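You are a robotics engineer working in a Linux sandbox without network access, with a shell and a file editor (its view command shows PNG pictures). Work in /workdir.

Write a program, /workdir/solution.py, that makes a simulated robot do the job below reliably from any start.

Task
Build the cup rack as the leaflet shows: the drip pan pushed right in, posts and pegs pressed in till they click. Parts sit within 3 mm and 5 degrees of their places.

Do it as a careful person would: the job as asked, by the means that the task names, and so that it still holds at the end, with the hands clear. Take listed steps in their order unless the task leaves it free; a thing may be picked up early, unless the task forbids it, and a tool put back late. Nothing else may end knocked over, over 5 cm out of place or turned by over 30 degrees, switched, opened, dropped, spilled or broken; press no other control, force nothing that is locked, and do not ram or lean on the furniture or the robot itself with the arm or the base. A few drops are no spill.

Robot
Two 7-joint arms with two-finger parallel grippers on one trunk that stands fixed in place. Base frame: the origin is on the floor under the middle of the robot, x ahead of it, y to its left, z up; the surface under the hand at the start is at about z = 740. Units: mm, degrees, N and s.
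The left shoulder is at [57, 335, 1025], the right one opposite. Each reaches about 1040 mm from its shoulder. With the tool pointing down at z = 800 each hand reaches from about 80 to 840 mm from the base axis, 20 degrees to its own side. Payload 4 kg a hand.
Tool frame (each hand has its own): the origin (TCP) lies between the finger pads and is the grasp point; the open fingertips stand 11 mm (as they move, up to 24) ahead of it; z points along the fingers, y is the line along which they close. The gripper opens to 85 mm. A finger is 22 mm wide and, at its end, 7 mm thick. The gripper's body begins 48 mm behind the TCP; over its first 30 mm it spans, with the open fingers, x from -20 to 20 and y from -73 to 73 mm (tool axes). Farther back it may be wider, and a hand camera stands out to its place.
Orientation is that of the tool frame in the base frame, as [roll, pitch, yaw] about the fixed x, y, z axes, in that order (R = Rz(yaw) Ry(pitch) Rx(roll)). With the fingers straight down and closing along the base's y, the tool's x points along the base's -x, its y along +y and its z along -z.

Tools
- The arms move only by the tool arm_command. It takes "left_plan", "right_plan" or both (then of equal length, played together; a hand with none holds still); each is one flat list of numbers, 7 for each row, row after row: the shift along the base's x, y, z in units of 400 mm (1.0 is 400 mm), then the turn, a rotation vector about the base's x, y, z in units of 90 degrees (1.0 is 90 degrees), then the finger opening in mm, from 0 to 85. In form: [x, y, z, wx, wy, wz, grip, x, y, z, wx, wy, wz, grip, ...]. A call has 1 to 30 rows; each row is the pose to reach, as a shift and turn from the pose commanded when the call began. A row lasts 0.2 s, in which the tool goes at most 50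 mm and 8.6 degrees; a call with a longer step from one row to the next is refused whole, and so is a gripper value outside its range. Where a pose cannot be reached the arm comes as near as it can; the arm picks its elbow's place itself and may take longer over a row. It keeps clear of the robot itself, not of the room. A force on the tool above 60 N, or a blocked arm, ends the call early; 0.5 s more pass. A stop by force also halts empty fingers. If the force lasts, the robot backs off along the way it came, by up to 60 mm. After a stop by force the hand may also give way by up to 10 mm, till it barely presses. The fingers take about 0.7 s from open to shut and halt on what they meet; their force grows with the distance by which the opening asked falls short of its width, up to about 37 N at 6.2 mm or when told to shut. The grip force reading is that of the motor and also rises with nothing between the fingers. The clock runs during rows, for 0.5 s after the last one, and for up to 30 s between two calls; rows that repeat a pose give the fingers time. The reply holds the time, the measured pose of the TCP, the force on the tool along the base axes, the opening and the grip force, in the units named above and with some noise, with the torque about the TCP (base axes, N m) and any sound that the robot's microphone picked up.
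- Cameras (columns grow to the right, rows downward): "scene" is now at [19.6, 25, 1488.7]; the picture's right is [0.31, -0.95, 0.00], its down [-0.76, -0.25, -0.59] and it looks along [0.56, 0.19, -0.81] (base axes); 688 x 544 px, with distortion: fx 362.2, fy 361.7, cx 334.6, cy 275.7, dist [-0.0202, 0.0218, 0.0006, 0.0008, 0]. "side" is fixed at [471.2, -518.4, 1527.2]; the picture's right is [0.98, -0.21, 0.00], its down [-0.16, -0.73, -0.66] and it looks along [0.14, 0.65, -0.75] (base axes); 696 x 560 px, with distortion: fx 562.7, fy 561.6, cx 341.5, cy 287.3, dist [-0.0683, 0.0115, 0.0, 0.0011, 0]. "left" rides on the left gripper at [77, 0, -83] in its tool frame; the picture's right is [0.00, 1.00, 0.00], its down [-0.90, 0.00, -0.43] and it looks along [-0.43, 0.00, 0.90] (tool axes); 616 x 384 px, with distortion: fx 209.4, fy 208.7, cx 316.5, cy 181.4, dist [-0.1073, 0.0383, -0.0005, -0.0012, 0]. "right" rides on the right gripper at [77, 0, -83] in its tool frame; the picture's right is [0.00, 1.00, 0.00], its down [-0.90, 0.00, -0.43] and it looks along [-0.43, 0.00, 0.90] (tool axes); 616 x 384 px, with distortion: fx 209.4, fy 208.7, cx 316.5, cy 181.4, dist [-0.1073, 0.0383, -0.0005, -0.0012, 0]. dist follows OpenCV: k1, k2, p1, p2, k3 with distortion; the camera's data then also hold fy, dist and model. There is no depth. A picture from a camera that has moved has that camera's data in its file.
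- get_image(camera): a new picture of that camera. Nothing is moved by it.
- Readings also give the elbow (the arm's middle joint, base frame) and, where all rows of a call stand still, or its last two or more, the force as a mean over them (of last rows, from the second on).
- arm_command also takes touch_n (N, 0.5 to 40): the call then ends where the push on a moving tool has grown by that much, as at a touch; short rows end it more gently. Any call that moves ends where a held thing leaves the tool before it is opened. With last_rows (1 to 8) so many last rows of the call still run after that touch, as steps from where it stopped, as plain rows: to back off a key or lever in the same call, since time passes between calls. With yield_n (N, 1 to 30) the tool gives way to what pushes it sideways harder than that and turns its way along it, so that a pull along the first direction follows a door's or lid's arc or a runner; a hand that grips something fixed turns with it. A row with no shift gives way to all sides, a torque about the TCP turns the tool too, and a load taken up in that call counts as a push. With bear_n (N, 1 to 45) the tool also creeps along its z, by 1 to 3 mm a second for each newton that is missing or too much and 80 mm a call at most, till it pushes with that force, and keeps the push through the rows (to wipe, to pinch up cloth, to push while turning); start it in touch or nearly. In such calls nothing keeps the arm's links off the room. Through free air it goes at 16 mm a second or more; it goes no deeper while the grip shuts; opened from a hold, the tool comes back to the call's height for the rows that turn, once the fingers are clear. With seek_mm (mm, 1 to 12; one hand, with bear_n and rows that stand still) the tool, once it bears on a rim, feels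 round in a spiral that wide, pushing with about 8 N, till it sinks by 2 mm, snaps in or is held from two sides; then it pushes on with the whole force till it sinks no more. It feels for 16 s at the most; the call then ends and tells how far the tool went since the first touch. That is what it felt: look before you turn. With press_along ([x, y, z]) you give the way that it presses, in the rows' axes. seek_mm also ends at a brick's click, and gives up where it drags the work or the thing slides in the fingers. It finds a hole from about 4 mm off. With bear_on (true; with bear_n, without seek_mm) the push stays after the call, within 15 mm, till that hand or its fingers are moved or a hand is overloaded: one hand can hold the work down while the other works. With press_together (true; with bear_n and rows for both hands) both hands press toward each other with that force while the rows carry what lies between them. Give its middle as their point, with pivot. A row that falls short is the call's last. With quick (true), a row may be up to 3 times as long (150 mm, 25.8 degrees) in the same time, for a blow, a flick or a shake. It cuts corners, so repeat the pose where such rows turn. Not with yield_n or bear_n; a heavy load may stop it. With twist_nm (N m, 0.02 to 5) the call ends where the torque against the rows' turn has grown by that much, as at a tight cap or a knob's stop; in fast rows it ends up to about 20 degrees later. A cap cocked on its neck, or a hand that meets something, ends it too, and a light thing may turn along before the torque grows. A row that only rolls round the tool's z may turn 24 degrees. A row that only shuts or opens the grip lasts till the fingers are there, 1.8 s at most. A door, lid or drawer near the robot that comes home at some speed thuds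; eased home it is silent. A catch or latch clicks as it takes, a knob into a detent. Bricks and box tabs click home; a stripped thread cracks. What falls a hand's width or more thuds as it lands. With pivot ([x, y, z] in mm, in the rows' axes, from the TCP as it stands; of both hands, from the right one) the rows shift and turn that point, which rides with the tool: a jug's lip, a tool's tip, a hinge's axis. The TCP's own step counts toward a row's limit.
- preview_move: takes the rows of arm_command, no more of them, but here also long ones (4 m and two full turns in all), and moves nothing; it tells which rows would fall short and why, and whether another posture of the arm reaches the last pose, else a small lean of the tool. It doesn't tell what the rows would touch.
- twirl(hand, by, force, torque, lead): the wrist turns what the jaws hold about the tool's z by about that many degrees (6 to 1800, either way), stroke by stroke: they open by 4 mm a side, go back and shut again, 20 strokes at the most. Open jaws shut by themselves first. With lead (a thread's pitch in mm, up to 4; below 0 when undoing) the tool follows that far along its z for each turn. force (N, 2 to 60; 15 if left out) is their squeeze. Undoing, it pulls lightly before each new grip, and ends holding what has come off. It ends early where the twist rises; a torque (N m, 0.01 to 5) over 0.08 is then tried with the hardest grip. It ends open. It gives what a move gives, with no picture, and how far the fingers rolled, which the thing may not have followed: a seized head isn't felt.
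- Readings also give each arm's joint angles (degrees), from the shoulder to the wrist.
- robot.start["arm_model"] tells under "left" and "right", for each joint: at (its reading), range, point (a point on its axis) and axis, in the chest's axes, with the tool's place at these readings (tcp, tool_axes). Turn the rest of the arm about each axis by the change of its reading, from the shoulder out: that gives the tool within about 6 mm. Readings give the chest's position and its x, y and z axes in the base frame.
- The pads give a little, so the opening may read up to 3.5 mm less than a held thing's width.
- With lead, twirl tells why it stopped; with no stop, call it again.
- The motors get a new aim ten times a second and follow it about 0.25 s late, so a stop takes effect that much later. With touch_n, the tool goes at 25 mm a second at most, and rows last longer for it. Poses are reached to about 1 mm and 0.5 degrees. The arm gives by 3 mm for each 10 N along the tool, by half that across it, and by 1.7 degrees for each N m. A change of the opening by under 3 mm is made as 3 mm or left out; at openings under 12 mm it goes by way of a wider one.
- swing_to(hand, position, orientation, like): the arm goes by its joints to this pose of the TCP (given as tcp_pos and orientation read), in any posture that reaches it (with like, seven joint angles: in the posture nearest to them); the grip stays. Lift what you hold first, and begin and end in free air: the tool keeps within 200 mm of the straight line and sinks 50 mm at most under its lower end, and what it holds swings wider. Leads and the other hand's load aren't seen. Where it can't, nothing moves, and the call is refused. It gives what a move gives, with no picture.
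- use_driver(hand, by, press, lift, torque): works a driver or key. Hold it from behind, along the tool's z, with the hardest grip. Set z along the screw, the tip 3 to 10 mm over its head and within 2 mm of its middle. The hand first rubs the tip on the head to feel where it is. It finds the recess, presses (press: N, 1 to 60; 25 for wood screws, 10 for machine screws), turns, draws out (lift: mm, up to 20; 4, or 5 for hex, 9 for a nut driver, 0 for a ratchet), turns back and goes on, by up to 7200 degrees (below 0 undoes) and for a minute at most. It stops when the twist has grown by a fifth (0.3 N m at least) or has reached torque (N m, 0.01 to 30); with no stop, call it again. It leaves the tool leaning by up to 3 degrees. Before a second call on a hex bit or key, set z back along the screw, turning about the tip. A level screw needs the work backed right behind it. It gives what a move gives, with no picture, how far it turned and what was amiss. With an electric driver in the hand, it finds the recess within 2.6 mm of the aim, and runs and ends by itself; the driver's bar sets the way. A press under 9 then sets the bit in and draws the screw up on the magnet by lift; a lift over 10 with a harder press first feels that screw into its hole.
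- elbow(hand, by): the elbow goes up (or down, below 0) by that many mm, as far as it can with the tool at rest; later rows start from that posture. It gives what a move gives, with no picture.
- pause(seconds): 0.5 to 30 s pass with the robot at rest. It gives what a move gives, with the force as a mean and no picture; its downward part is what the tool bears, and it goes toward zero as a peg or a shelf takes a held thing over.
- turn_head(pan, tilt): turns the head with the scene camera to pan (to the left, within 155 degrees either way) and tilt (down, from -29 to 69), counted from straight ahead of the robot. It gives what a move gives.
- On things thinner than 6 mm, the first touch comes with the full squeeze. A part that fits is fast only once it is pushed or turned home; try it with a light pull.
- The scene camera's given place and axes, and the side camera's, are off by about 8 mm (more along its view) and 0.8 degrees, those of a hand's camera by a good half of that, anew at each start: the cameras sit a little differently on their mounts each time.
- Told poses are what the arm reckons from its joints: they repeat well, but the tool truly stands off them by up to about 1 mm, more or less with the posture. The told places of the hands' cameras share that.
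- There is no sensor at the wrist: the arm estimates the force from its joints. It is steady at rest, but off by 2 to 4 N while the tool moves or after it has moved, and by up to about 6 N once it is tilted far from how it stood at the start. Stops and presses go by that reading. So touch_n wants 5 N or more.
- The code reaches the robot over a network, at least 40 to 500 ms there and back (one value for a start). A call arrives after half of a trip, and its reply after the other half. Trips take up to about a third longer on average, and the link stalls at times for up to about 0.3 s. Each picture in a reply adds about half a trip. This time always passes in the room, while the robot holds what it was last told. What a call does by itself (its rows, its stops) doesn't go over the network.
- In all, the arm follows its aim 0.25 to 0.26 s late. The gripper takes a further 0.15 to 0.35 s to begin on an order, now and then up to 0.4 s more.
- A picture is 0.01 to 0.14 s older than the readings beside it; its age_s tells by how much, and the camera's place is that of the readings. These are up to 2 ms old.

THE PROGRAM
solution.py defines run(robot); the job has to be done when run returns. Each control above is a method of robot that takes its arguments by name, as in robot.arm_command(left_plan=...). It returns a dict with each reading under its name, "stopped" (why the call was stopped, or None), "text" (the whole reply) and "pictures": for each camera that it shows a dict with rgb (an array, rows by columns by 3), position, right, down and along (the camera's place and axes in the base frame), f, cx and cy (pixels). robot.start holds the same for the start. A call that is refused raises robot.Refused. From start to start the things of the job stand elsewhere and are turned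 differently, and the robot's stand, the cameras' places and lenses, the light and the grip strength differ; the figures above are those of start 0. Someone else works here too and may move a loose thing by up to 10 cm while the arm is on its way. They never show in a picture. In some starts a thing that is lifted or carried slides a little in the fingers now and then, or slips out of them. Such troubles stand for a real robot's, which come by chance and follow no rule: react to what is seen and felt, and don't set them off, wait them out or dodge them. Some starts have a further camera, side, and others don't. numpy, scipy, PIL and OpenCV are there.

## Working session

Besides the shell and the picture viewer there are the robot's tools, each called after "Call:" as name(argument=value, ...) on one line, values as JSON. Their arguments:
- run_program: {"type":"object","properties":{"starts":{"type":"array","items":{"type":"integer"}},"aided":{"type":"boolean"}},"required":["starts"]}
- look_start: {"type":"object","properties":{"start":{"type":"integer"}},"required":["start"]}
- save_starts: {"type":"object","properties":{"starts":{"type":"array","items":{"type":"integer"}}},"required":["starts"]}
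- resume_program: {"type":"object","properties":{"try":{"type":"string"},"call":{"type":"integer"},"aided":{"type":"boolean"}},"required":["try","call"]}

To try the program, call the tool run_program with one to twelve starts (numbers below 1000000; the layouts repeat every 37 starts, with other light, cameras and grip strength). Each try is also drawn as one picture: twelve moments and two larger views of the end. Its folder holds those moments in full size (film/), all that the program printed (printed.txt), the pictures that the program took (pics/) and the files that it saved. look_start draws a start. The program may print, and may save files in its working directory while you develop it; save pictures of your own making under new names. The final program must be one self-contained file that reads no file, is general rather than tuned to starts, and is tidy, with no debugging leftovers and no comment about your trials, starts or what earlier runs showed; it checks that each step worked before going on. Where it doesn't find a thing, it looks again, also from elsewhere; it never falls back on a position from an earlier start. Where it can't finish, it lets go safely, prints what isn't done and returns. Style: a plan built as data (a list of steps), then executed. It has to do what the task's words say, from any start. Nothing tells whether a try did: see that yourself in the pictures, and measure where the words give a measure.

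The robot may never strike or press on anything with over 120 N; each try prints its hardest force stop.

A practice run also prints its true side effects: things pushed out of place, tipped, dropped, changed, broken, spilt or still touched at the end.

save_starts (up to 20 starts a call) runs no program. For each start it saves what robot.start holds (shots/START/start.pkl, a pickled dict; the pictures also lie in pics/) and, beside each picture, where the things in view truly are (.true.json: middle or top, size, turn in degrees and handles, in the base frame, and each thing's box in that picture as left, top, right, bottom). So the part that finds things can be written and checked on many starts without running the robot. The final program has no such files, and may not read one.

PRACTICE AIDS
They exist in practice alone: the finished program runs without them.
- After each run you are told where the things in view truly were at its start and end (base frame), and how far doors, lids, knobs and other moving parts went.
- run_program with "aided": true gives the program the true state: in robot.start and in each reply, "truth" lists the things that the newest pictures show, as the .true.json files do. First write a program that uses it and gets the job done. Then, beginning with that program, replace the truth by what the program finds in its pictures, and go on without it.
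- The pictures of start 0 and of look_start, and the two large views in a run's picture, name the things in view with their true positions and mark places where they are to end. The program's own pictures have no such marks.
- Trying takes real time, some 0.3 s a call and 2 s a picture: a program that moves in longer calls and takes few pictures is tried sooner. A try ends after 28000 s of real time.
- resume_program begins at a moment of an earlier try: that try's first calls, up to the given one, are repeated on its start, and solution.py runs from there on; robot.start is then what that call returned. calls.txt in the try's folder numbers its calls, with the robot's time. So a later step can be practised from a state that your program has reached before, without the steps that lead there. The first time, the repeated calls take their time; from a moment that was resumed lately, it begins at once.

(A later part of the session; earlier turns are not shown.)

```bash
cd /workdir && ls && wc -l src/*.py && cat src/g_bench.py
```

```text
ba.py
ba2.py
benches
cal007.pkl
cams0.pkl
chk.py
dev.py
dims.py
e1.py
e2.py
e3.py
e4.py
e5.py
e6.py
ed.py
fin.py
final.py
geo.py
h1.pkl
h2.pkl
kin0.py
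lg.sh
lib0.py
mk.sh
o1.txt
o2.txt
off.py
par.pkl
pics
pm.py
prog.py
rf.py
runs
sh.sh
shots
show.py
solution.py
src
src_013
src_023
src_027
src_old
start0
sv.py
t1.py
t10.py
t11.py
t12.py
t13.py
t14.py
t15.py
t16.py
t17.py
t18.py
t19.py
t2.py
t20.py
t21.py
t22.py
t23.py
t24.py
t25.py
t26.py
t27.py
t28.py
t29.py
t3.py
t30.py
t31.py
t32.py
t33.py
t34.py
t35.py
t36.py
t4.py
t40.py
t41.py
t42.py
t43.py
t44.py
t45.py
t46.py
t47.py
t48.py
t49.py
t5.py
t50.py
t51.py
t52.py
t53.py
t54.py
t6.py
t7.py
t8.py
t9.py
tab.py
v
x_dev.py
x_drop.py
x_resume.py
x_survey.py
   228 src/a_geom.py
    41 src/b_hand.py
   177 src/c_vision.py
   189 src/d_arm.py
   240 src/e_parts.py
   181 src/f_search.py
   163 src/f_strays.py
   309 src/g_bench.py
   331 src/h_routes.py
   513 src/i_work.py
    53 src/j_plan.py
  2425 total

# ----------------------------------------------------------------------------
# What stands where
# ----------------------------------------------------------------------------

KIT = {TIER: 1, BASE: 1, COMB: 1, PAN: 1, HOLDER: 1, BAR: 2, POST_BLOCK: 1, DIVIDER: 1, PEG: 3, POST: 4}
BLOCKS = POST_BLOCK, DIVIDER_BLOCK
SURE, LIKELY = 0.62, 0.48       # shares of a model's edges that must be found
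TOLERANCE = 3.0, 5.0            # how far (mm, degrees) a part may sit off its seat
SNUG = 2.3, 4.5                 # and how far it may be seen off it when it has just been put in


class Thing:
    """A part, or a block that holds parts. It moves with its host, if it has one."""

    def __init__(self, kind, T, host=None):
        self.kind, self.pose, self.host = kind, T, host
        self.step, self.seat = None, None           # the step that it was put in for, and its place in the host
        self.home, self.pushes = False, 0           # whether it sits in that place; how often it was pushed on
        self.way_out = np.array([0, 0, 36.0])       # the shift that frees it from a host, in its own frame
        self.failures = collections.Counter()       # added costs of the holds that have failed on it

    @property
    def on_its_way(self):
        return self.step is not None and not self.home

    @property
    def lift(self):
        """The shift that frees it."""
        return self.pose[:3, :3] @ self.way_out if self.host else np.array([0, 0, 22.0])

    @property
    def root(self):
        return self.host.root if self.host else self

    def misfit(self, T):
        """How far its middle is off its seat (host's axes) at this pose, and by what angle it is turned."""
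        middle, seated = self.kind.model.middle, inv(self.host.pose) @ T
        return apply(seated, middle) - apply(self.seat, middle), gap(seated, self.seat)[1]


def solids(things):
    return [(thing.kind.model, thing.pose) for thing in things]


def level_frame(T):
    return pose(T[:3, 3])


def cell_of(points):
    cells = ((points[..., :2] - GRID_CORNER) / CELL).round().astype(int)
    return tuple(np.moveaxis(np.clip(cells, 0, np.array(GRID_SIZE) - 1), -1, 0))


def fit_resting(kind, members, views, others=(), slack=0.03, trust=1.0):
    """Fits things that rest on the table as one. The first is of this kind; it is taken to have been
    mixed up if that fits better by more than trust."""
    T = members[0][1]
    best = None
    for mixup in [np.eye(4)] + (list(kind.mixups) if trust < 1 else []):
        swap = T @ mixup @ inv(T)
        if mixup[2, 2] < 0:         # end for end: a lying rod is turned on the table
            if T[2, 2] > 0.5:
                continue
            swap = turned(np.eye(4), (0, 0, 180), apply(T, mixup[:3, 3] / 2))
        frame = level_frame(swap @ T @ pose(kind.model.middle))
        fit = Fit([(m, swap @ U) for m, U in members], views, frame, [5, 5, slack, 0.01, 0.01, 5], (6, 4, 2, 2), others)
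        fit.motion = frame @ at(*fit.change[:2], 0, fit.change[5]) @ inv(frame) @ swap
        fit.pose = fit.motion @ T
        fit.score *= colour_match(kind, fit.pose, views, [(m, fit.motion @ U) for m, U in members[1:]] + list(others))
        if best is None or fit.beats(best, trust):
            best = fit
    return best


def sheets(cells):
    """Those of the cells that belong to something as large as a leaflet."""
    cells = cv2.morphologyEx(cells.astype(np.uint8), cv2.MORPH_CLOSE, np.ones((3, 3)))
    cells = cv2.morphologyEx(cells, cv2.MORPH_OPEN, np.ones((33, 61)), borderValue=0)
    return cv2.dilate(cells, np.ones((5, 5))) > 0


class Bench:
    """The table with the things on it."""

    def __init__(self):
        self.things = []
        self.missing = []                                   # things that are no longer where they were
        self.haunts = []                                    # all that have ever stayed missing for a whole look
        self.searches = 0                                   # how often in a row something was not found
        self.top = np.ones(GRID_SIZE, bool)
        self.clutter = np.full(GRID_SIZE, 400, np.float32)  # heights of all that is not of the kit

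    @property
    def by_wall(self):
        """The cells at the back of the table."""
        return self.top & (np.cumsum(self.top[::-1], axis=0)[::-1] < 30)

    def all(self, kind):
        return [thing for thing in self.things if thing.kind is kind]

    def group(self, thing):
        """The thing's root, and everything that moves with it."""
        return self.riders(thing.root)

    def riders(self, thing):
        """The thing, and everything that sits in it."""
        return [thing] + [rider for t in self.things if t.host is thing for rider in self.riders(t)]

    def shift(self, thing, motion):
        for rider in self.riders(thing):
            rider.pose = motion @ rider.pose

    def forget(self, thing):
        """Has a thing looked for anew."""
        self.things.remove(thing)
        self.missing.append(thing)

    def near(self, point, skip=()):
        return solids(t for t in self.things if t not in skip and norm((t.pose[:3, 3] - point)[:2]) < 330)

    @staticmethod
    def unpack(kind, T):
        """The things that belong together when one of this kind is found at T."""
        thing = Thing(kind, T)
        if kind is POST_BLOCK:
            return [thing] + [Thing(POST, T @ at(x, y, 4), thing) for x, y in POST_HOLES]
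        if kind is DIVIDER and T[2, 2] > 0.9:
            thing.host = Thing(DIVIDER_BLOCK, T @ at(z=-4))
            return [thing, thing.host]
        return [thing]

    def find(self, kind, views, space, members=None, rough=False, depth=14):
        """The best fit for one more thing of this kind that rests on the table, or None."""
        allowed = self.top.copy()
        for thing in self.things:
            if thing.kind not in BLOCKS:
                allowed &= ~footprint(thing.kind.model, thing.pose)
        members = members or (lambda T: solids(self.unpack(kind, T)))

        def tried(T, trust):
            seen = best_views(views, kind.model, T, 1 if rough else 4)
            return seen and fit_resting(kind, members(T), seen, self.near(T[:3, 3]), 6 if rough else 0.03, trust)

        guesses = [guess for shape in kind.templates for guess in shape.search(space, allowed, self.by_wall, depth)]
        best = None
        for rank, (_, T) in enumerate(sorted(guesses, key=lambda guess: -guess[0])):
            fit = tried(T, 1)
            if fit and fit.score > 0.36:
                fit = tried(fit.pose, 0)
            enough = best.score if best else LIKELY + 0.08 * (rank > 30)
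            if fit and fit.score > enough and not self.taken(kind, fit.pose):
                best = fit
                if best.score > SURE:
                    break
        return best

    def taken(self, kind, T):
        """Whether a known part is in the place that this one would fill."""
        return any((thing.kind.model.depth(apply(inv(thing.pose) @ T, kind.model.core)) > 0).mean() > 0.08
                   for thing in self.things if thing.kind not in BLOCKS)

    def lacking(self):
        return [kind for kind, count in KIT.items() if len(self.all(kind)) < count]

    def take_stock(self, views, space, wanted=KIT, rough=False, spot=None):
        """Looks for the kit's things that are not known yet; harder, if the pictures are close ones of a spot."""
        for kind in wanted:
            lost = [thing for thing in self.missing if thing.kind is kind]
            while kind in self.lacking():
                fit = self.find(kind, views, space, rough=rough, depth=14 if spot is None else 30 if lost else 250)
                found = fit and self.unpack(kind, fit.pose)
                unmoved = fit and any(norm(apply(t.pose, kind.model.middle) - fit.middle) < 4 for t in lost)
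                if lost and not (unmoved or fit and fit.score > SURE + 0.06):
                    if spot is None:
                        break
                    near = [thing for thing in self.things if norm(thing.pose[:2, 3] - spot) < 420]
                    stray = fit_stray(kind, lost[-1].pose, spot, views, near, self.top, self.clutter)
                    enough = max(0.33, LIKELY - 0.04 * self.searches)
                    if stray and stray.score > enough and (not fit or stray.beats(fit, 0.04)):
                        found = [Thing(kind, kind.upright(stray.pose))]
                if not found:
                    break
                self.things += found
                note("found", kind.name, fit and fit.score, found[0].pose[:3, 3], yaw_of(found[0].pose), found[0].pose[2, :3])

    def measure(self, thing, views, others=(), favour=0.0):
        """Fits a thing that sits in a host. One that is not home yet may be anywhere on its way in."""
        starts, spread = [thing.pose], [0.4, 0.4, 0.04, 0.4, 0.4, 0.4]
        if thing.on_its_way:
            way, (play, swivel) = np.array(thing.step.way), thing.step.play
            starts = [thing.host.pose @ pose(out * unit(way)) @ thing.seat for out in np.arange(0, norm(way), 6)]
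            spread = [*np.where(way, 2, [play, play, 0.3]), swivel, swivel, swivel]
        others = self.near(thing.pose[:3, 3], self.riders(thing)) + list(others)
        fits = [Fit([(thing.kind.model, T)], views, T @ pose(thing.kind.model.middle), spread, (4, 3, 2, 2), others)
                for T in starts]
        fits[0].score += 0.03
        for fit in fits:
            fit.score *= colour_match(thing.kind, fit.pose, views, others)
        best = max(fits, key=lambda fit: fit.score + favour * (fit is fits[0]))
        note("  measure", thing.kind.name, best.score, fits.index(best), best.change)
        return best

    def inspect(self, thing, views):
        """Checks whether a part that has been put in is home. The last verdict stands unless it is clearly wrong."""
        seen = best_views(views, thing.kind.model, thing.pose, 5)
        others = self.near(thing.pose[:3, 3], [thing])
        if sum(len(view.edge_points(thing.kind.model, thing.pose, others)[0]) for view in seen) > 160:
            was_home, thing.home = thing.home, False
            fit = self.measure(thing, seen, favour=0.06 * was_home)
            miss, tilt = thing.misfit(fit.pose)
            most, least_score = (TOLERANCE, 0.4) if was_home else (SNUG, SURE)
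            thing.home = fit.score > least_score and norm(miss) < most[0] and tilt < most[1]
            note("inspect", thing.kind.name, fit.score, norm(miss), tilt, thing.home)
            if thing.home and not was_home:
                self.shift(thing, fit.pose @ inv(thing.pose))

    def follow_up(self, root, views, space):
        """Checks that a thing on the table, with all that sits in it, is still there; if not, it is missing."""
        group = self.group(root)
        steady = [thing for thing in group if not thing.on_its_way]
        members, seen = solids(steady), best_views(views, root.kind.model, root.pose, 4)
        fit = seen and fit_resting(root.kind, members, seen, self.near(root.pose[:3, 3], steady))
        note("check", root.kind.name, fit and fit.score, fit and fit.change)
        if fit and fit.score > SURE:
            self.shift(root, fit.motion)
        elif root.step or root.kind in (BASE, POST_BLOCK) and len(group) > 1:
            self.things = [thing for thing in self.things if thing not in group]
            moved = self.find(root.kind, views, space, lambda T: [(m, T @ inv(root.pose) @ U) for m, U in members])
            self.things += group
            if moved and moved.score > (fit.score + 0.04 if fit else 0):
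                turned_round = moved.pose[:3, 0] @ root.pose[:3, 0] < 0
                self.shift(root, (moved.pose @ root.kind.mixups[0] if turned_round else moved.pose) @ inv(root.pose))
            elif fit and fit.score > LIKELY:
                self.shift(root, fit.motion)
        elif root.kind.grips:
            self.forget(root)

    def update(self, views, spot=None):
        """Checks that the known things are still there, and looks for all others."""
        space = colour_space(views, 36)
        self.top = table_top(space)
        for root in [thing for thing in self.things if not thing.host]:
            self.follow_up(root, views, space)
        for thing in self.things:
            if spot is None and thing.host and thing.step and not thing.step.clicks:
                self.inspect(thing, views)
        doubtful = [thing for thing in self.things + self.missing if thing.host and not thing.home]
        self.things, self.missing = ([t for t in things if t not in doubtful] for things in (self.things, self.missing))
        for thing in doubtful:
            seen = best_views(views, thing.kind.model, thing.pose, 4)
            fit = thing.kind in self.lacking() and thing.host in self.things and seen and self.measure(thing, seen)
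            if fit and fit.score > LIKELY:
                thing.pose = fit.pose
                self.things.append(thing)
            else:
                self.missing.append(thing)
        for thing in [thing for thing in self.things if thing.host and thing.host not in self.things]:
            self.forget(thing)
        self.take_stock(views, space, spot=spot)
        self.missing = [thing for thing in self.missing if thing.kind in self.lacking()]
        self.haunts += [thing for thing in self.missing if thing not in self.haunts]
        self.map_clutter(space)

    def map_clutter(self, space):
        """Whatever hides the wood from all sides and is not of the kit is taken to be in the way."""
        blocked = (space[WOOD] < 0.12) | (space.sum(axis=0) < 0.3)
        heights = np.cumprod(blocked | np.roll(blocked, -1, axis=0), axis=0).sum(axis=0) * LAYER
        heights = cv2.morphologyEx(heights.astype(np.float32), cv2.MORPH_OPEN, np.ones((2, 2)))
        for thing in self.things:
            heights[footprint(thing.kind.model, thing.pose, 10)] = 0
        heights[np.cumsum(self.top, axis=0) == 0] = 0       # nothing stands before the table or beside it
        heights[(np.cumsum(self.top, axis=0) <= 4) | (np.cumsum(self.top[:, ::-1], axis=1)[:, ::-1] <= 4)
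                & (heights < 60)] = 0
        sheet = sheets((heights > 0) & self.top)            # these hide all behind them, but lean back
        heights[sheet] = np.minimum(heights, 2.2 * CELL * np.cumsum(sheet, axis=0))[sheet]
        by_wall = self.by_wall & ~sheet
        for thing in self.things:                           # nor can the wood be seen between a part and the wall
            for behind in np.arange(0, thing.kind.model.high[2], 15):
                heights[by_wall & footprint(thing.kind.model, shifted(thing.pose, (behind, 0, 0)), 14)] = 0
        self.clutter = np.minimum(self.clutter, heights)

    def odd_spots(self, kind):
        """Where unknown things stand on the table; first those of about this kind's size."""
        _, _, stats, middles = cv2.connectedComponentsWithStats(((self.clutter > 0) & self.top).astype(np.uint8))
        unlike = np.abs(np.log(stats[1:, cv2.CC_STAT_AREA] / footprint(kind.model, at(500) @ kind.rests[0]).sum()))
        return GRID_CORNER + CELL * middles[1:, ::-1][np.argsort(unlike)]

    def heights(self, skip=()):
        heights = self.clutter.copy()
        for thing in self.things:
            if thing not in skip:
                for piece in thing.kind.model.pieces:
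                    under = footprint(piece, thing.pose)
                    heights[under] = np.maximum(heights[under], apply(thing.pose, piece.corners)[:, 2].max() - TABLE)
        for thing in self.missing:      # it may lie on top of whatever is there
            around = footprint(thing.kind.model, thing.pose, 60)
            tall = thing.kind.model.high[2]
            heights[around] = max(tall, heights[around].max(initial=0) + min(60, tall))
        return heights

    def cloud(self, skip=()):
        """Points on everything that the hand must keep clear of."""
        rim = self.clutter - cv2.erode(self.clutter, np.ones((3, 3)))
        points = [apply(t.pose, t.kind.model.skin) for t in self.things if t not in skip]
        for drop in np.arange(0, 280, 14):
            cells = np.argwhere(rim > drop) if drop else 2 * np.argwhere(self.clutter[::2, ::2] > 0)
            points.append(np.c_[GRID_CORNER + CELL * cells, TABLE + self.clutter[tuple(cells.T)] - drop])
        return np.vstack(points)
```

```bash
cd /workdir && cat t54.py && cat ed.py && cat mk.sh && cat fin.py
```

```text
from rf import *
b,views=bench_at('031_start110',525); b0,_=bench_at('031_start110',414)
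comb=b.all(COMB)[0]; base=b.all(BASE)[0]; comb.pose=base.pose@inv(b0.all(BASE)[0].pose)@b0.all(COMB)[0].pose
seen=best_views(views,COMB.model,comb.pose,5); print([v.number for v in seen]); others=b.near(comb.pose[:3,3],[comb])
print([len(v.edge_points(COMB.model,comb.pose,others)[0]) for v in seen])
for sp in ([0.4,0.4,0.04,0.4,0.4,0.4],[1,1,2,.5,.5,.5],[.1,.1,.04,.1,.1,.1]):
    f=Fit([(COMB.model,comb.pose)],seen,comb.pose@pose(COMB.model.middle),sp,(4,3,2,2),others); print(f.score,f.change.round(1),colour_match(COMB,f.pose,seen,others))
def sub(p, a, b, n=1):
    p='/workdir/src/'+p if '/' not in p and not p.startswith('x_') else p
    s=open(p).read(); assert s.count(a)>=1,(p,a[:60]); open(p,'w').write(s.replace(a,b) if n==0 else s.replace(a,b,n))
def cut(p, a, z, b):
    p='/workdir/src/'+p if '/' not in p and not p.startswith('x_') else p
    s=open(p).read(); i=s.index(a); j=s.index(z,i) if z else len(s); open(p,'w').write(s[:i]+b+s[j:])
#!/bin/bash
# mk.sh last_file : build solution.py from src/*.py (and an experiment file)
cat src/*.py $@ > solution.py
python3 -c "import ast;ast.parse(open('solution.py').read())"
wc -l solution.py
# builds final.py: src without the note() lines; reports long lines and unused names
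import glob, re, ast, collections
text = "".join(open(f).read() for f in sorted(glob.glob("src/*.py")))
lines = [l for l in text.split("\n") if not re.match(r"\s*note\(", l)]
text = re.sub(r"\n{4,}", "\n\n\n", "\n".join(lines))
assert "note(" not in text
tree = ast.parse(text)
open("final.py", "w").write(text)
for i, l in enumerate(text.split("\n"), 1):
    if len(l) > 120 or l != l.rstrip(): print("long", i, len(l))
words = collections.Counter(re.findall(r"[A-Za-z_]\w*", text))
defs = set()
for n in ast.walk(tree):
    if isinstance(n, (ast.FunctionDef, ast.ClassDef)): defs.add(n.name)
    if isinstance(n, ast.Name) and isinstance(n.ctx, ast.Store): defs.add(n.id)
    if isinstance(n, ast.Attribute) and isinstance(n.ctx, ast.Store): defs.add(n.attr)
    if isinstance(n, ast.alias): defs.add(n.asname or n.name)
loads = {n.id for n in ast.walk(tree) if isinstance(n, ast.Name) and isinstance(n.ctx, ast.Load)} | {n.attr for n in ast.walk(tree) if isinstance(n, ast.Attribute) and isinstance(n.ctx, ast.Load)}
print("never read:", sorted(defs - loads - {"_", "__init__", "run"}))
for f in ast.walk(tree):
    if isinstance(f, ast.FunctionDef):
        st = {n.id for n in ast.walk(f) if isinstance(n, ast.Name) and isinstance(n.ctx, ast.Store)} | {a.arg for a in f.args.args}
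        ld = {n.id for n in ast.walk(f) if isinstance(n, ast.Name) and isinstance(n.ctx, ast.Load)}
        if st - ld - {"_", "self"}: print("unused in", f.name, st - ld - {"_", "self"})
print(len(text.split("\n")), "lines")
```

```bash
cd /workdir && cat src/i_work.py
```

```text
# ----------------------------------------------------------------------------
# Looking, fetching and fitting
# ----------------------------------------------------------------------------

# Where the left hand looks down from (x, y, yaw); the right one mirrors it.
SURVEY = [(380, 230, 0), (620, 280, 0), (660, 250, 90), (600, 540, 90), (690, 300, 180), (600, 560, 270),
          (580, 220, 270)]
SURVEY_HEIGHT = 1010.0
LEGS = 8                    # the most that one try at a step may take
PARKED = (440, 620, 1040)
# How a part may have moved between the pads: slid sideways and down (mm), and swivelled (degrees).
SLIDES = [(0, down, 0) for down in (0, 3, 7, 12)]
SLIPS = [*itertools.product((-10, -5, 0, 5, 10), (0, 5, 10, 15), (-6, 0, 6)),
         *itertools.product([0], (0, 6, 12), [*range(-36, -6, 6), *range(12, 37, 6)])]
SHOVES = [at(yaw=a) @ at(6, yaw=-a) for a in range(0, 360, 60)]     # how a thing on the table may have been pushed
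# Where round a mouth a part is tried; between the lists the hand looks again.
SPOTS = [[(radius * np.cos(a), radius * np.sin(a), 0) for a in np.linspace(0, 2 * np.pi, count, False)]
         for radius, count in ((0, 1), (0, 1), (1.8, 5), (3.6, 8))]


class Setback(Exception):
    """Something did not go as it should; the step may be tried again."""


class Replan(Exception):
    """Things stand otherwise than the present leg was planned for."""


class Worker:
    def __init__(self, robot):
        self.robot = robot
        self.arms = [Arm(robot, name) for name in ("left", "right")]
        self.bench = Bench()
        self.origin = None          # pose and host of the part in hand, before it was taken
        self.setbacks = 0           # at the present step

    # Looking

    def survey(self):
        """Both hands look the table over, and everything on it is found anew."""
        views = []
        for arm in self.arms:
            arm.raise_elbow()
            if self.bench.things and arm.tool[2, 3] < SURVEY_HEIGHT - 20:
                x, y, yaw = SURVEY[0]
                self.travel(arm, at(x, arm.side * y, SURVEY_HEIGHT, yaw) @ DOWN)
        for x, y, yaw in SURVEY:
            paths = {}
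            for arm in self.arms:
                arm.grip = FULL_OPENING
                paths[arm] = rows_along(arm.sweep(at(x, arm.side * y, SURVEY_HEIGHT, arm.side * yaw) @ DOWN))
            follow(paths)
            views += [arm.look() for arm in self.arms]
        if not self.bench.things:
            self.calibrate(views)
        self.bench.update(views)
        if self.bench.lacking():
            spot = self.likely_spot()
            self.bench.update(views + self.look_round(spot), spot)
        self.bench.searches = self.bench.searches + 1 if self.bench.lacking() else 0

    def likely_spot(self):
        """Where to look for something that is lacking.

        If it was lost, then there, and later farther and farther off. If it was never seen, then by turns
        at something unknown and anywhere.
        """
        lost = [thing for thing in self.bench.haunts if thing.kind in self.bench.lacking()]
        searches, unknown = self.bench.searches, self.bench.odd_spots(self.bench.lacking()[0])
        if lost:
            thing = lost[-1 - searches % len(lost)]
            astray = min(130, 45 * searches // len(lost)) * CHANCE.uniform(-1, 1, 2)
            spot = apply(thing.pose, thing.kind.model.middle)[:2] + astray
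        elif searches % 2 == 0 and searches // 2 < len(unknown):
            spot = unknown[searches // 2]
        else:
            spot = CHANCE.uniform((400, -300), (850, 550))
        return np.clip(spot, (250, -450), (950, 700))

    def look_round(self, spot):
        """Close pictures of a spot from several sides."""
        note("look round", spot, [k.name for k in self.bench.lacking()])
        arm, views = min(self.arms, key=lambda arm: norm(spot - arm.pivots[1, :2])), []
        self.make_way(arm)
        for yaw in CHANCE.uniform(0, 72) + np.arange(0, 360, 72):
            poses = np.array([at(*spot, TABLE + 110, yaw) @ pose((-back, 0, 0), (0, -lean, 0)) @ DOWN
                              for back in (40, 110, 180) for lean in (0, 20)])
            lifts = np.maximum(0, lift_needed(arm, poses, self.bench.heights(), 40))
            poses[:, 2, 3] += lifts
            costs = reach_costs(arm, poses) + lifts / 10 + np.linalg.norm(poses[:, :2, 3] - spot, axis=1) / 30
            if costs.min() < NO_WAY:
                self.travel(arm, poses[costs.argmin()])
                views.append(arm.look())
        return views

    def calibrate(self, views):
        for arm in self.arms:
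            arm.wood = wood_chroma([view for view in views if view.arm is arm])
        rough, space = Bench(), colour_space(views, 12)
        rough.top = table_top(space)
        rough.take_stock(views, space, list(KIT)[:5], rough=True)
        if rough.things:
            calibrate(views, solids(rough.things), (12, 10, 8, 7, 6, 5, 4, 3, 2, 2))
        self.bench.update(views)
        if self.bench.things:
            calibrate(views, solids(self.bench.things), (7, 6, 5, 4, 3, 2, 2))

    def in_sight(self, arm, thing, tool):
        """How much of a thing's edges the hand's camera would see from this pose."""
        view, others = arm.preview(tool), self.bench.near(thing.pose[:3, 3], [thing, arm.load]) + arm.carried(tool)
        points = apply(thing.pose, view.edge_points(thing.kind.model, thing.pose, others)[0])
        return np.minimum(1, 200 / np.linalg.norm(points - view.eye, axis=1)).sum()

    def vantage(self, arm, thing, tool):
        """A free pose near this one from which the hand's camera sees the thing well."""
        poses = np.array([shifted(tool, (r * np.cos(a), r * np.sin(a), 25 + r / 3))
                          for r, ways in ((0, 1), (80, 6), (160, 8)) for a in np.linspace(0, 2 * np.pi, ways, False)])
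        poses[1:, 2, 3] += np.maximum(0, lift_needed(arm, poses[1:], self.bench.heights([arm.load]), 25))
        worth = np.array([self.in_sight(arm, thing, T) for T in poses]) * (reach_costs(arm, poses) < NO_WAY)
        note("vantage", worth[0], worth.max())
        return poses[0] if worth[0] >= min(150, 0.6 * worth.max()) else poses[worth.argmax()]

    def locate(self, thing, view):
        """Corrects the place of a thing's group on the table from a new picture. Tells by how much."""
        group, before = self.bench.group(thing), thing.pose
        members = [thing] + [t for t in group if t is not thing and not t.on_its_way]
        others = self.bench.near(thing.pose[:3, 3], members + [view.arm.load]) + view.arm.carried(view.tool)
        trust = 0.04 if len(group) == 1 and not thing.step else 1
        fit = fit_resting(thing.kind, solids(members), [view], others, trust=trust)
        for shove in SHOVES if fit.score < 0.72 else ():
            rival = fit_resting(thing.kind, [(model, shove @ T) for model, T in solids(members)], [view], others)
            if rival.score > fit.score + 0.05:
                fit, rival.motion = rival, rival.motion @ shove
                note("shoved", fit.score, (fit.motion @ before - before)[:3, 3])
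        note("locate", thing.kind.name, fit.score, fit.change)
        if fit.score < max(0.3, LIKELY - 0.06 * self.setbacks):
            raise Setback(f"the {thing.kind.name} is not where it was")
        self.bench.shift(thing.root, fit.motion)
        if thing.host:
            fit = self.bench.measure(thing, [view], view.arm.carried(view.tool))
            if fit.score < 0.4:
                raise Setback(f"the {thing.kind.name} is not in the {thing.host.kind.name}")
            self.bench.shift(thing, fit.pose @ inv(thing.pose))
        return max(gap(before, thing.pose))

    def check_load(self, arm, view):
        """Measures how the part sits in the fingers. It is taken to have moved only if that fits clearly better."""
        thing, held = arm.load, view.tool @ arm.hold
        pads = view.tool @ at(z=12) @ pose(turn=(0, np.degrees(np.arctan2(-view.tool[2, 0], -view.tool[2, 2])), 0))
        fits = [Fit([(thing.kind.model, held)], [view], pads, [0.12, 0.12, 0.12, 0.08, 0.08, 0.08])]

        def tried(aside, down, swivel):
            T = pads @ pose((aside, 0, down), (0, swivel, 0)) @ inv(pads) @ held
            return Fit([(thing.kind.model, T)], [view], pads, [0.6, 0.3, 0.8, 0.5, 0.8, 0.3])

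        def merit(fit):
            moved = inv(pads) @ fit.pose @ inv(held) @ pads
            oddness = 0.8 * abs(moved[0, 3]) + max(0.3 * moved[2, 3], -1.5 * moved[2, 3]) + 0.4 * norm(turn_of(moved))
            return fit.score - (fit is not fits[0]) * (0.02 + 0.065 * np.sqrt(oddness)) * (100 / fits[0].edges) ** 0.4

        fits += [tried(*slide) for slide in SLIDES]
        if max(fit.score for fit in fits[:2]) < SURE:
            fits += [tried(*slip) for slip in SLIPS]
        fit = max(fits, key=merit)
        note("hold", thing.kind.name, fits[0].score, fits.index(fit), fit.score, (inv(view.tool) @ fit.pose - arm.hold)[:3, 3], turn_of(inv(view.tool) @ fit.pose @ inv(arm.hold)), arm.opening)
        if fit.score < 0.36:
            raise Setback(f"the {thing.kind.name} is not in the fingers as it should be")
        arm.hold = inv(view.tool) @ fit.pose
        self.bench.shift(thing, fit.pose @ inv(thing.pose))

    # Moving

    def travel(self, arm, goal):
        """Goes to goal round or over everything that stands in between."""
        for attempt in range(3):
            arm.raise_elbow()
            if attempt + arm.twisted > 1:
                arm.swing()
            rows = rows_along(plan_path(arm, goal, self.bench)[0], 36 if arm.load else ROW_SHIFT)
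            leaning = max(lean_of(arm.tool), lean_of(goal)) > 35      # then the elbow tends to sink on the way
            for stretch in np.array_split(rows, leaning * len(rows) // 9 + 1):
                if not arm.follow(list(stretch)):
                    break
                if leaning:
                    arm.raise_elbow()
            note("travel", arm.name, goal[:3, 3], gap(arm.tool, goal), arm.joints)
            self.expect_load(arm)
            if max(gap(arm.tool, goal)) < 4:
                return
            if arm.reply["stopped"]:
                break
        raise Setback(f"the {arm.name} hand does not get to its place")

    def expect_load(self, arm):
        arm.slipped |= arm.opening < 1
        if arm.load and arm.slipped:
            note("DROP", arm.load.kind.name, (arm.tool @ arm.hold)[:3, 3], self.origin[0][:3, 3])
            raise Setback(f"the {arm.load.kind.name} has slipped out of the fingers")

    def make_way(self, arm=None):
        """Takes the other hand aside."""
        for other in self.arms:
            x, y, z = PARKED
            goal = at(x, other.side * y, z, other.side * 90) @ DOWN
            if other is not arm and gap(other.tool, goal)[0] > 20:
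                self.travel(other, goal)

    def lower(self, arm, goal, touch=8):
        """Goes the last bit gently. Tells how far short of goal it touched.

        The force reading wavers in motion, so a touch counts only where a second go gets no farther.
        """
        way = unit(goal[:3, 3] - arm.tool[:3, 3])
        short = (goal - arm.tool)[:3, 3] @ way
        for go in range(4):
            nearly = shifted(goal, -way * min(6, short / 2))
            arm.follow(between(arm.tool, nearly, 5) + between(nearly, goal, 2), touch_n=touch + 2 * go)
            note("lower", goal[:3, 3] - arm.tool[:3, 3], arm.force)
            self.expect_load(arm)
            before, short = short, (goal - arm.tool)[:3, 3] @ way
            if not arm.reply["stopped"] or short < 3 or go and before - short < 2:
                break
        return short

    # Handling

    def take(self, arm, thing, grip):
        """Closes the fingers on a part."""
        self.make_way(arm)
        arm.grip = grip.opening
        self.travel(arm, thing.pose @ grip.pose @ HOVER)
        if self.locate(thing, arm.look()) > 6:
            raise Replan
        goal = thing.pose @ grip.pose
        arm.move(goal @ at(z=-35))
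        thing.failures[arm, grip] += 10
        if self.lower(arm, shifted(goal, (0, 0, -grip.dig))) < 3 + grip.dig:
            arm.set_grip(0)
            note("grip", arm.opening, arm.force, arm.reply[arm.name + "_finger_force"])
        if not -min(3, grip.width / 2) < arm.opening - grip.width < 3:
            self.withdraw(arm, grip.opening)
            raise Setback(f"the fingers do not get hold of the {thing.kind.name}")
        miss = inv(arm.tool) @ goal
        arm.hold = pose(miss[:3, 3] * [1, 0, 1], turn_of(miss) * [0, 1, 0]) @ grip.hold
        arm.load, arm.slipped, arm.clicked, self.origin = thing, False, False, (thing.pose, thing.host)

    def lift(self, arm):
        thing = arm.load
        aside = np.zeros(3) if thing.host else way_from_under(self.bench, thing)
        shifts = [thing.lift / 2, thing.lift / 2 + aside] * bool(aside.any()) + [thing.lift + aside]
        thing.host = thing.step = None
        arm.move(*(shifted(arm.tool, shift) for shift in shifts), step=12)
        self.expect_load(arm)
        self.check_load(arm, arm.look())

    def withdraw(self, arm, opening):
        arm.set_grip(opening)
        arm.move(arm.tool @ HOVER, step=15)

    def let_go(self, arm, opening, place, host=None):
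        thing, arm.load = arm.load, None
        self.bench.shift(thing, place @ inv(thing.pose))
        thing.host = host
        self.withdraw(arm, opening)

    def bring(self, leg, place):
        """Sets a part down at another place on the table."""
        arm, thing = leg.arm, leg.thing
        self.take(arm, thing, leg.grip)
        self.lift(arm)
        self.travel(arm, shifted(place @ inv(arm.hold), (0, 0, 16)))
        self.check_load(arm, arm.look())
        self.lower(arm, shifted(place @ inv(arm.hold), (0, 0, -1)), 5)
        self.let_go(arm, leg.grip.opening, settled(thing, place))
        thing.failures.clear()
        self.locate(thing, arm.look())

    def nudge(self, thing):
        """Shoves a hemmed-in part clear, if that promises to help."""
        stroke = not thing.host and plan_nudge(self.bench, self.arms, thing)
        if stroke:
            arm, start, end = stroke
            note("nudge", start[:3, 3], end[:3, 3])
            self.make_way(arm)
            arm.grip = 0
            self.travel(arm, start @ HOVER)
            self.locate(thing, arm.look())
            dig = (0, 0, -3 * (start[2, 3] - tip_reach(0) < TABLE + 1))
            if self.lower(arm, shifted(start, dig)) < 3 - dig[2]:
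                self.lower(arm, shifted(end, dig), 12)
            arm.move(arm.tool @ HOVER, step=15)
            raise Setback(f"the {thing.kind.name} was hemmed in")

    def feel_in(self, arm, tool_at, depth, spots):
        """Tries the part in hand at spots round a mouth, and tells whether it went in.

        tool_at(out, aside) is the tool's pose with the part that far out, and that far off its line.
        """
        out = depth
        for aside in spots:
            arm.move(tool_at(out, aside), step=10)
            short = self.lower(arm, tool_at(0, aside))
            note("enter", short, np.array(aside), arm.force, arm.clicked)
            if arm.clicked or short < min(12, depth / 2.3):
                return True
            out = max(depth, short + 4)
            arm.move(tool_at(out, aside), step=10)
        return False

    def enter(self, arm, grip, step, host, seat):
        """Brings the part in hand to the mouth of its seat, and lets it in as far as it goes lightly."""
        stop = -step.beyond if grip.firm else step.loose
        depth = norm(step.way) - stop

        def tool_at(out, aside):
            return host.pose @ pose((stop + out) * unit(step.way) + step.bias + aside) @ seat @ inv(arm.hold)

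        self.travel(arm, self.vantage(arm, host, tool_at(depth, step.via)))
        view = arm.look()
        self.check_load(arm, view)
        self.locate(host, view)
        if gap(arm.tool, tool_at(depth, step.via))[0] > 40:
            self.travel(arm, shifted(tool_at(depth, step.via), (0, 0, 25)))
        for spots in SPOTS:
            if self.lower(arm, tool_at(depth, step.via)) > 4:
                raise Setback(f"something is in the way of the {step.kind.name}")
            view = arm.look()
            self.check_load(arm, view)
            if self.in_sight(arm, host, view.tool) > 100:
                self.locate(host, view)
            if self.feel_in(arm, tool_at, depth, spots):
                return
        raise Setback(f"the {step.kind.name} does not go in")

    def press(self, arm, step, host):
        inward = (-host.pose[:3, :3] @ unit(step.way)).tolist()
        if step.press:
            arm.follow([arm.tool] * 8, bear_n=step.press, press_along=inward)
        if step.clicks and not arm.clicked:
            arm.follow([arm.tool] * 10, bear_n=42, press_along=inward)
        note("press", arm.force, arm.clicked)

    def fit_in(self, leg, step, host, seat):
        """Puts a part into its seat, or pushes on one that is on its way in, and checks where it sits."""
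        arm, thing, grip = leg.arm, leg.thing, leg.grip
        self.take(arm, thing, grip)
        if thing.step is step:
            past_home = pose(np.divide(step.bias, 3) - (step.beyond + 0.5) * unit(step.way))
            self.lower(arm, host.pose @ past_home @ seat @ inv(arm.hold))
        else:
            self.lift(arm)
            self.enter(arm, grip, step, host, seat)
        if grip.firm:
            self.press(arm, step, host)
        thing.step, thing.seat, thing.way_out = step, seat, seat[:3, :3].T @ step.way
        thing.home = step.clicks and arm.clicked
        self.let_go(arm, grip.opening, host.pose @ seat, host)
        view = arm.look()
        if self.in_sight(arm, host, view.tool) > 100:
            self.locate(host, view)
        self.judge(thing, view)

    def judge(self, thing, view):
        """Measures whether a part is home; one that sits askew is no longer taken to be on its way in."""
        fit, step = self.bench.measure(thing, [view]), thing.step
        if fit.score < 0.4:
            thing.home = False
            raise Setback(f"the {thing.kind.name} is not in its seat")
        self.bench.shift(thing, fit.pose @ inv(thing.pose))
        miss, tilt = thing.misfit(thing.pose)
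        note("seated", thing.kind.name, fit.score, miss, tilt)
        out = miss @ unit(step.way)
        if -out > SNUG[0] or norm(np.cross(miss, unit(step.way))) > step.astray or tilt > SNUG[1]:
            thing.step = step if thing.home else None
        elif out < SNUG[0] and not step.clicks:
            thing.home = True
            self.bench.shift(thing, pose(-out * thing.host.pose[:3, :3] @ unit(step.way)))

    def put_back(self, arm):
        """Lets the part in hand down where it came from, or else at a place that is easier to reach."""
        thing, (origin, host) = arm.load, self.origin
        with contextlib.suppress(Setback):
            self.check_load(arm, arm.look())
        if host:
            way_out = origin[:3, :3] @ thing.way_out

            def tool_at(out, aside):
                return shifted(origin @ inv(arm.hold), out * unit(way_out) + aside)

            self.travel(arm, tool_at(norm(way_out), (0, 0, 0)))
            self.feel_in(arm, tool_at, norm(way_out), SPOTS[0] + SPOTS[2] + SPOTS[3])
            return host
        tools = np.array([origin] + rest_places(self.bench, thing)) @ inv(arm.hold)
        cloud = self.bench.cloud([thing])
        costs = reach_costs(arm, tools) + [room_cost(T, arm.opening, cloud) + np.dot(gap(arm.tool, T), (0.05, 0.1))
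                                           for T in tools]
        self.travel(arm, shifted(tools[costs.argmin()], (0, 0, 16)))
        self.lower(arm, tools[costs.argmin()], 5)

    def recover(self):
        """Empties the hands."""
        for arm in self.arms:
            if arm.load:
                host = arm.load.host
                try:
                    if not arm.slipped and not host:
                        host = self.put_back(arm)
                except (Setback, self.robot.Refused):
                    if not arm.slipped:
                        self.lower(arm, shifted(arm.tool, (0, 0, TABLE + 25 - arm.tool[2, 3])), 5)
                finally:
                    self.let_go(arm, min(FULL_OPENING, arm.opening + 16), arm.tool @ arm.hold, host)

    # Steps

    def is_done(self, step):
        return any(thing.step is step and thing.home for thing in self.bench.things)

    def in_the_way(self, step, host):
        """The loose things that lie where the part of this step has to pass, and whether there is clutter."""
        poses = [host.pose @ pose(shift) @ step.seat for shift in
                 [*np.linspace((0, 0, 0), step.way, 4), np.add(step.way, step.via), np.add(step.way, (0, 0, 20))]]
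        loose = [thing for thing in self.bench.things if not thing.host and not thing.step]
        things = [thing for thing in loose if any(
            step.kind.model.clearance(apply(inv(T) @ thing.pose, thing.kind.model.skin)) < 3 for T in poses)]
        return things, any(self.bench.clutter[footprint(step.kind.model, T)].mean() > 2 for T in poses)

    def clear_away(self, thing, site):
        """Moves a loose part off the rack's site, if it can be gripped."""
        places = rest_places(self.bench, thing, site)
        leg = places and plan_leg(self.bench, self.arms, thing, [[place] for place in places], False)
        note("clear", thing.kind.name, leg and leg.cost)
        if leg and leg.cost > CRAMPED:
            self.nudge(thing)
        if leg and leg.cost < NO_WAY:
            self.bring(leg, places[leg.goal])

    def plan(self, step, host, first):
        """The easiest next leg for a step, with the seats that it may lead to. Parts in `first` go before others."""
        for thing in self.bench.all(step.kind):
            if thing.step is step:
                leg = plan_leg(self.bench, self.arms, thing, [[host.pose @ thing.seat]], relay=False, firm=True)
                if leg.cost < NO_WAY and thing.pushes < 2:
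                    thing.pushes += 1
                    return leg, [thing.seat]
                thing.step, thing.pushes = None, 0
        things = [thing for thing in self.bench.all(step.kind) if not thing.step]
        things = [thing for thing in things if thing.host is host or thing in first] or things
        if not things:
            raise Setback(f"no {step.kind.name} is to be seen")
        seats = [step.seat @ twin for twin in step.kind.twins]
        goals = [[host.pose @ pose(out * unit(step.way)) @ seat for out in (norm(step.way), step.loose, 0)]
                 for seat in seats]
        legs = [plan_leg(self.bench, self.arms, thing, goals, relay=False) for thing in things]
        for spare, limit in ((False, RELAY), (True, CRAMPED)):
            if min(leg.cost for leg in legs) > limit:
                legs = [plan_leg(self.bench, self.arms, thing, goals, spare=spare) for thing in things]
        return min(legs, key=lambda leg: leg.cost), seats

    def place_base(self, step):
        """Clears a site for the rack and sets the base there."""
        if not self.bench.all(BASE):
            raise Setback("no base is to be seen")
        base, small = self.bench.all(BASE)[0], small_parts(self.bench)
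        sites = [(cost + plan_leg(self.bench, self.arms, base, [[site]], False, small).cost, site)
                 for cost, site in rack_sites(self.bench, self.arms)]
        if not sites:
            raise Setback("there is no room for the rack")
        cost, site = min(sites, key=lambda entry: entry[0])
        note("site", cost, site[:2, 3], yaw_of(site))
        for thing in small:
            if crowding(apply(thing.pose, thing.kind.model.corners[::4]), site[None])[0] > CLEARING:
                self.clear_away(thing, site)
        if gap(site, base.pose)[0] > 0.1:
            leg = plan_leg(self.bench, self.arms, base, [[site]], False)
            if leg.cost >= NO_WAY:
                raise Setback("there is no way to bring the base to a free site")
            self.bring(leg, site)
        base.step, base.home = step, True

    def advance(self, step):
        """Carries out the next leg of a step."""
        host = self.bench.all(step.host)[0]
        blockers, cluttered = self.in_the_way(step, host)
        if step.kind in (PAN, HOLDER) and (cluttered or not all(thing.kind.grips for thing in blockers)):
            host.step = None
            raise Setback(f"the base has to be moved to make room for the {step.kind.name}")
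        for thing in blockers:
            if thing.kind.grips and thing.kind is not step.kind:
                self.clear_away(thing, host.root.pose)
        leg, seats = self.plan(step, host, blockers)
        note("leg", step.kind.name, leg.cost, leg.arm.name, leg.grip.pose[:3, 3], lean_of(leg.thing.pose @ leg.grip.pose), leg.goal)
        if leg.cost > CRAMPED:
            self.nudge(leg.thing)
        if leg.cost >= NO_WAY:
            if not leg.thing.host:
                self.bench.forget(leg.thing)
            raise Setback(f"there is no way to bring the {step.kind.name} to its place")
        if leg.place is None:
            self.fit_in(leg, step, host, seats[leg.goal])
        else:
            self.bring(leg, leg.place)

    def do(self, step, setbacks):
        """Works at a step till its part is seen or heard to be home."""
        self.setbacks = setbacks
        for _ in range(LEGS):
            with contextlib.suppress(Replan):
                self.advance(step) if step.host else self.place_base(step)
            if self.is_done(step):
                return
        raise Setback(f"the {step.kind.name} does not get to its place")
```

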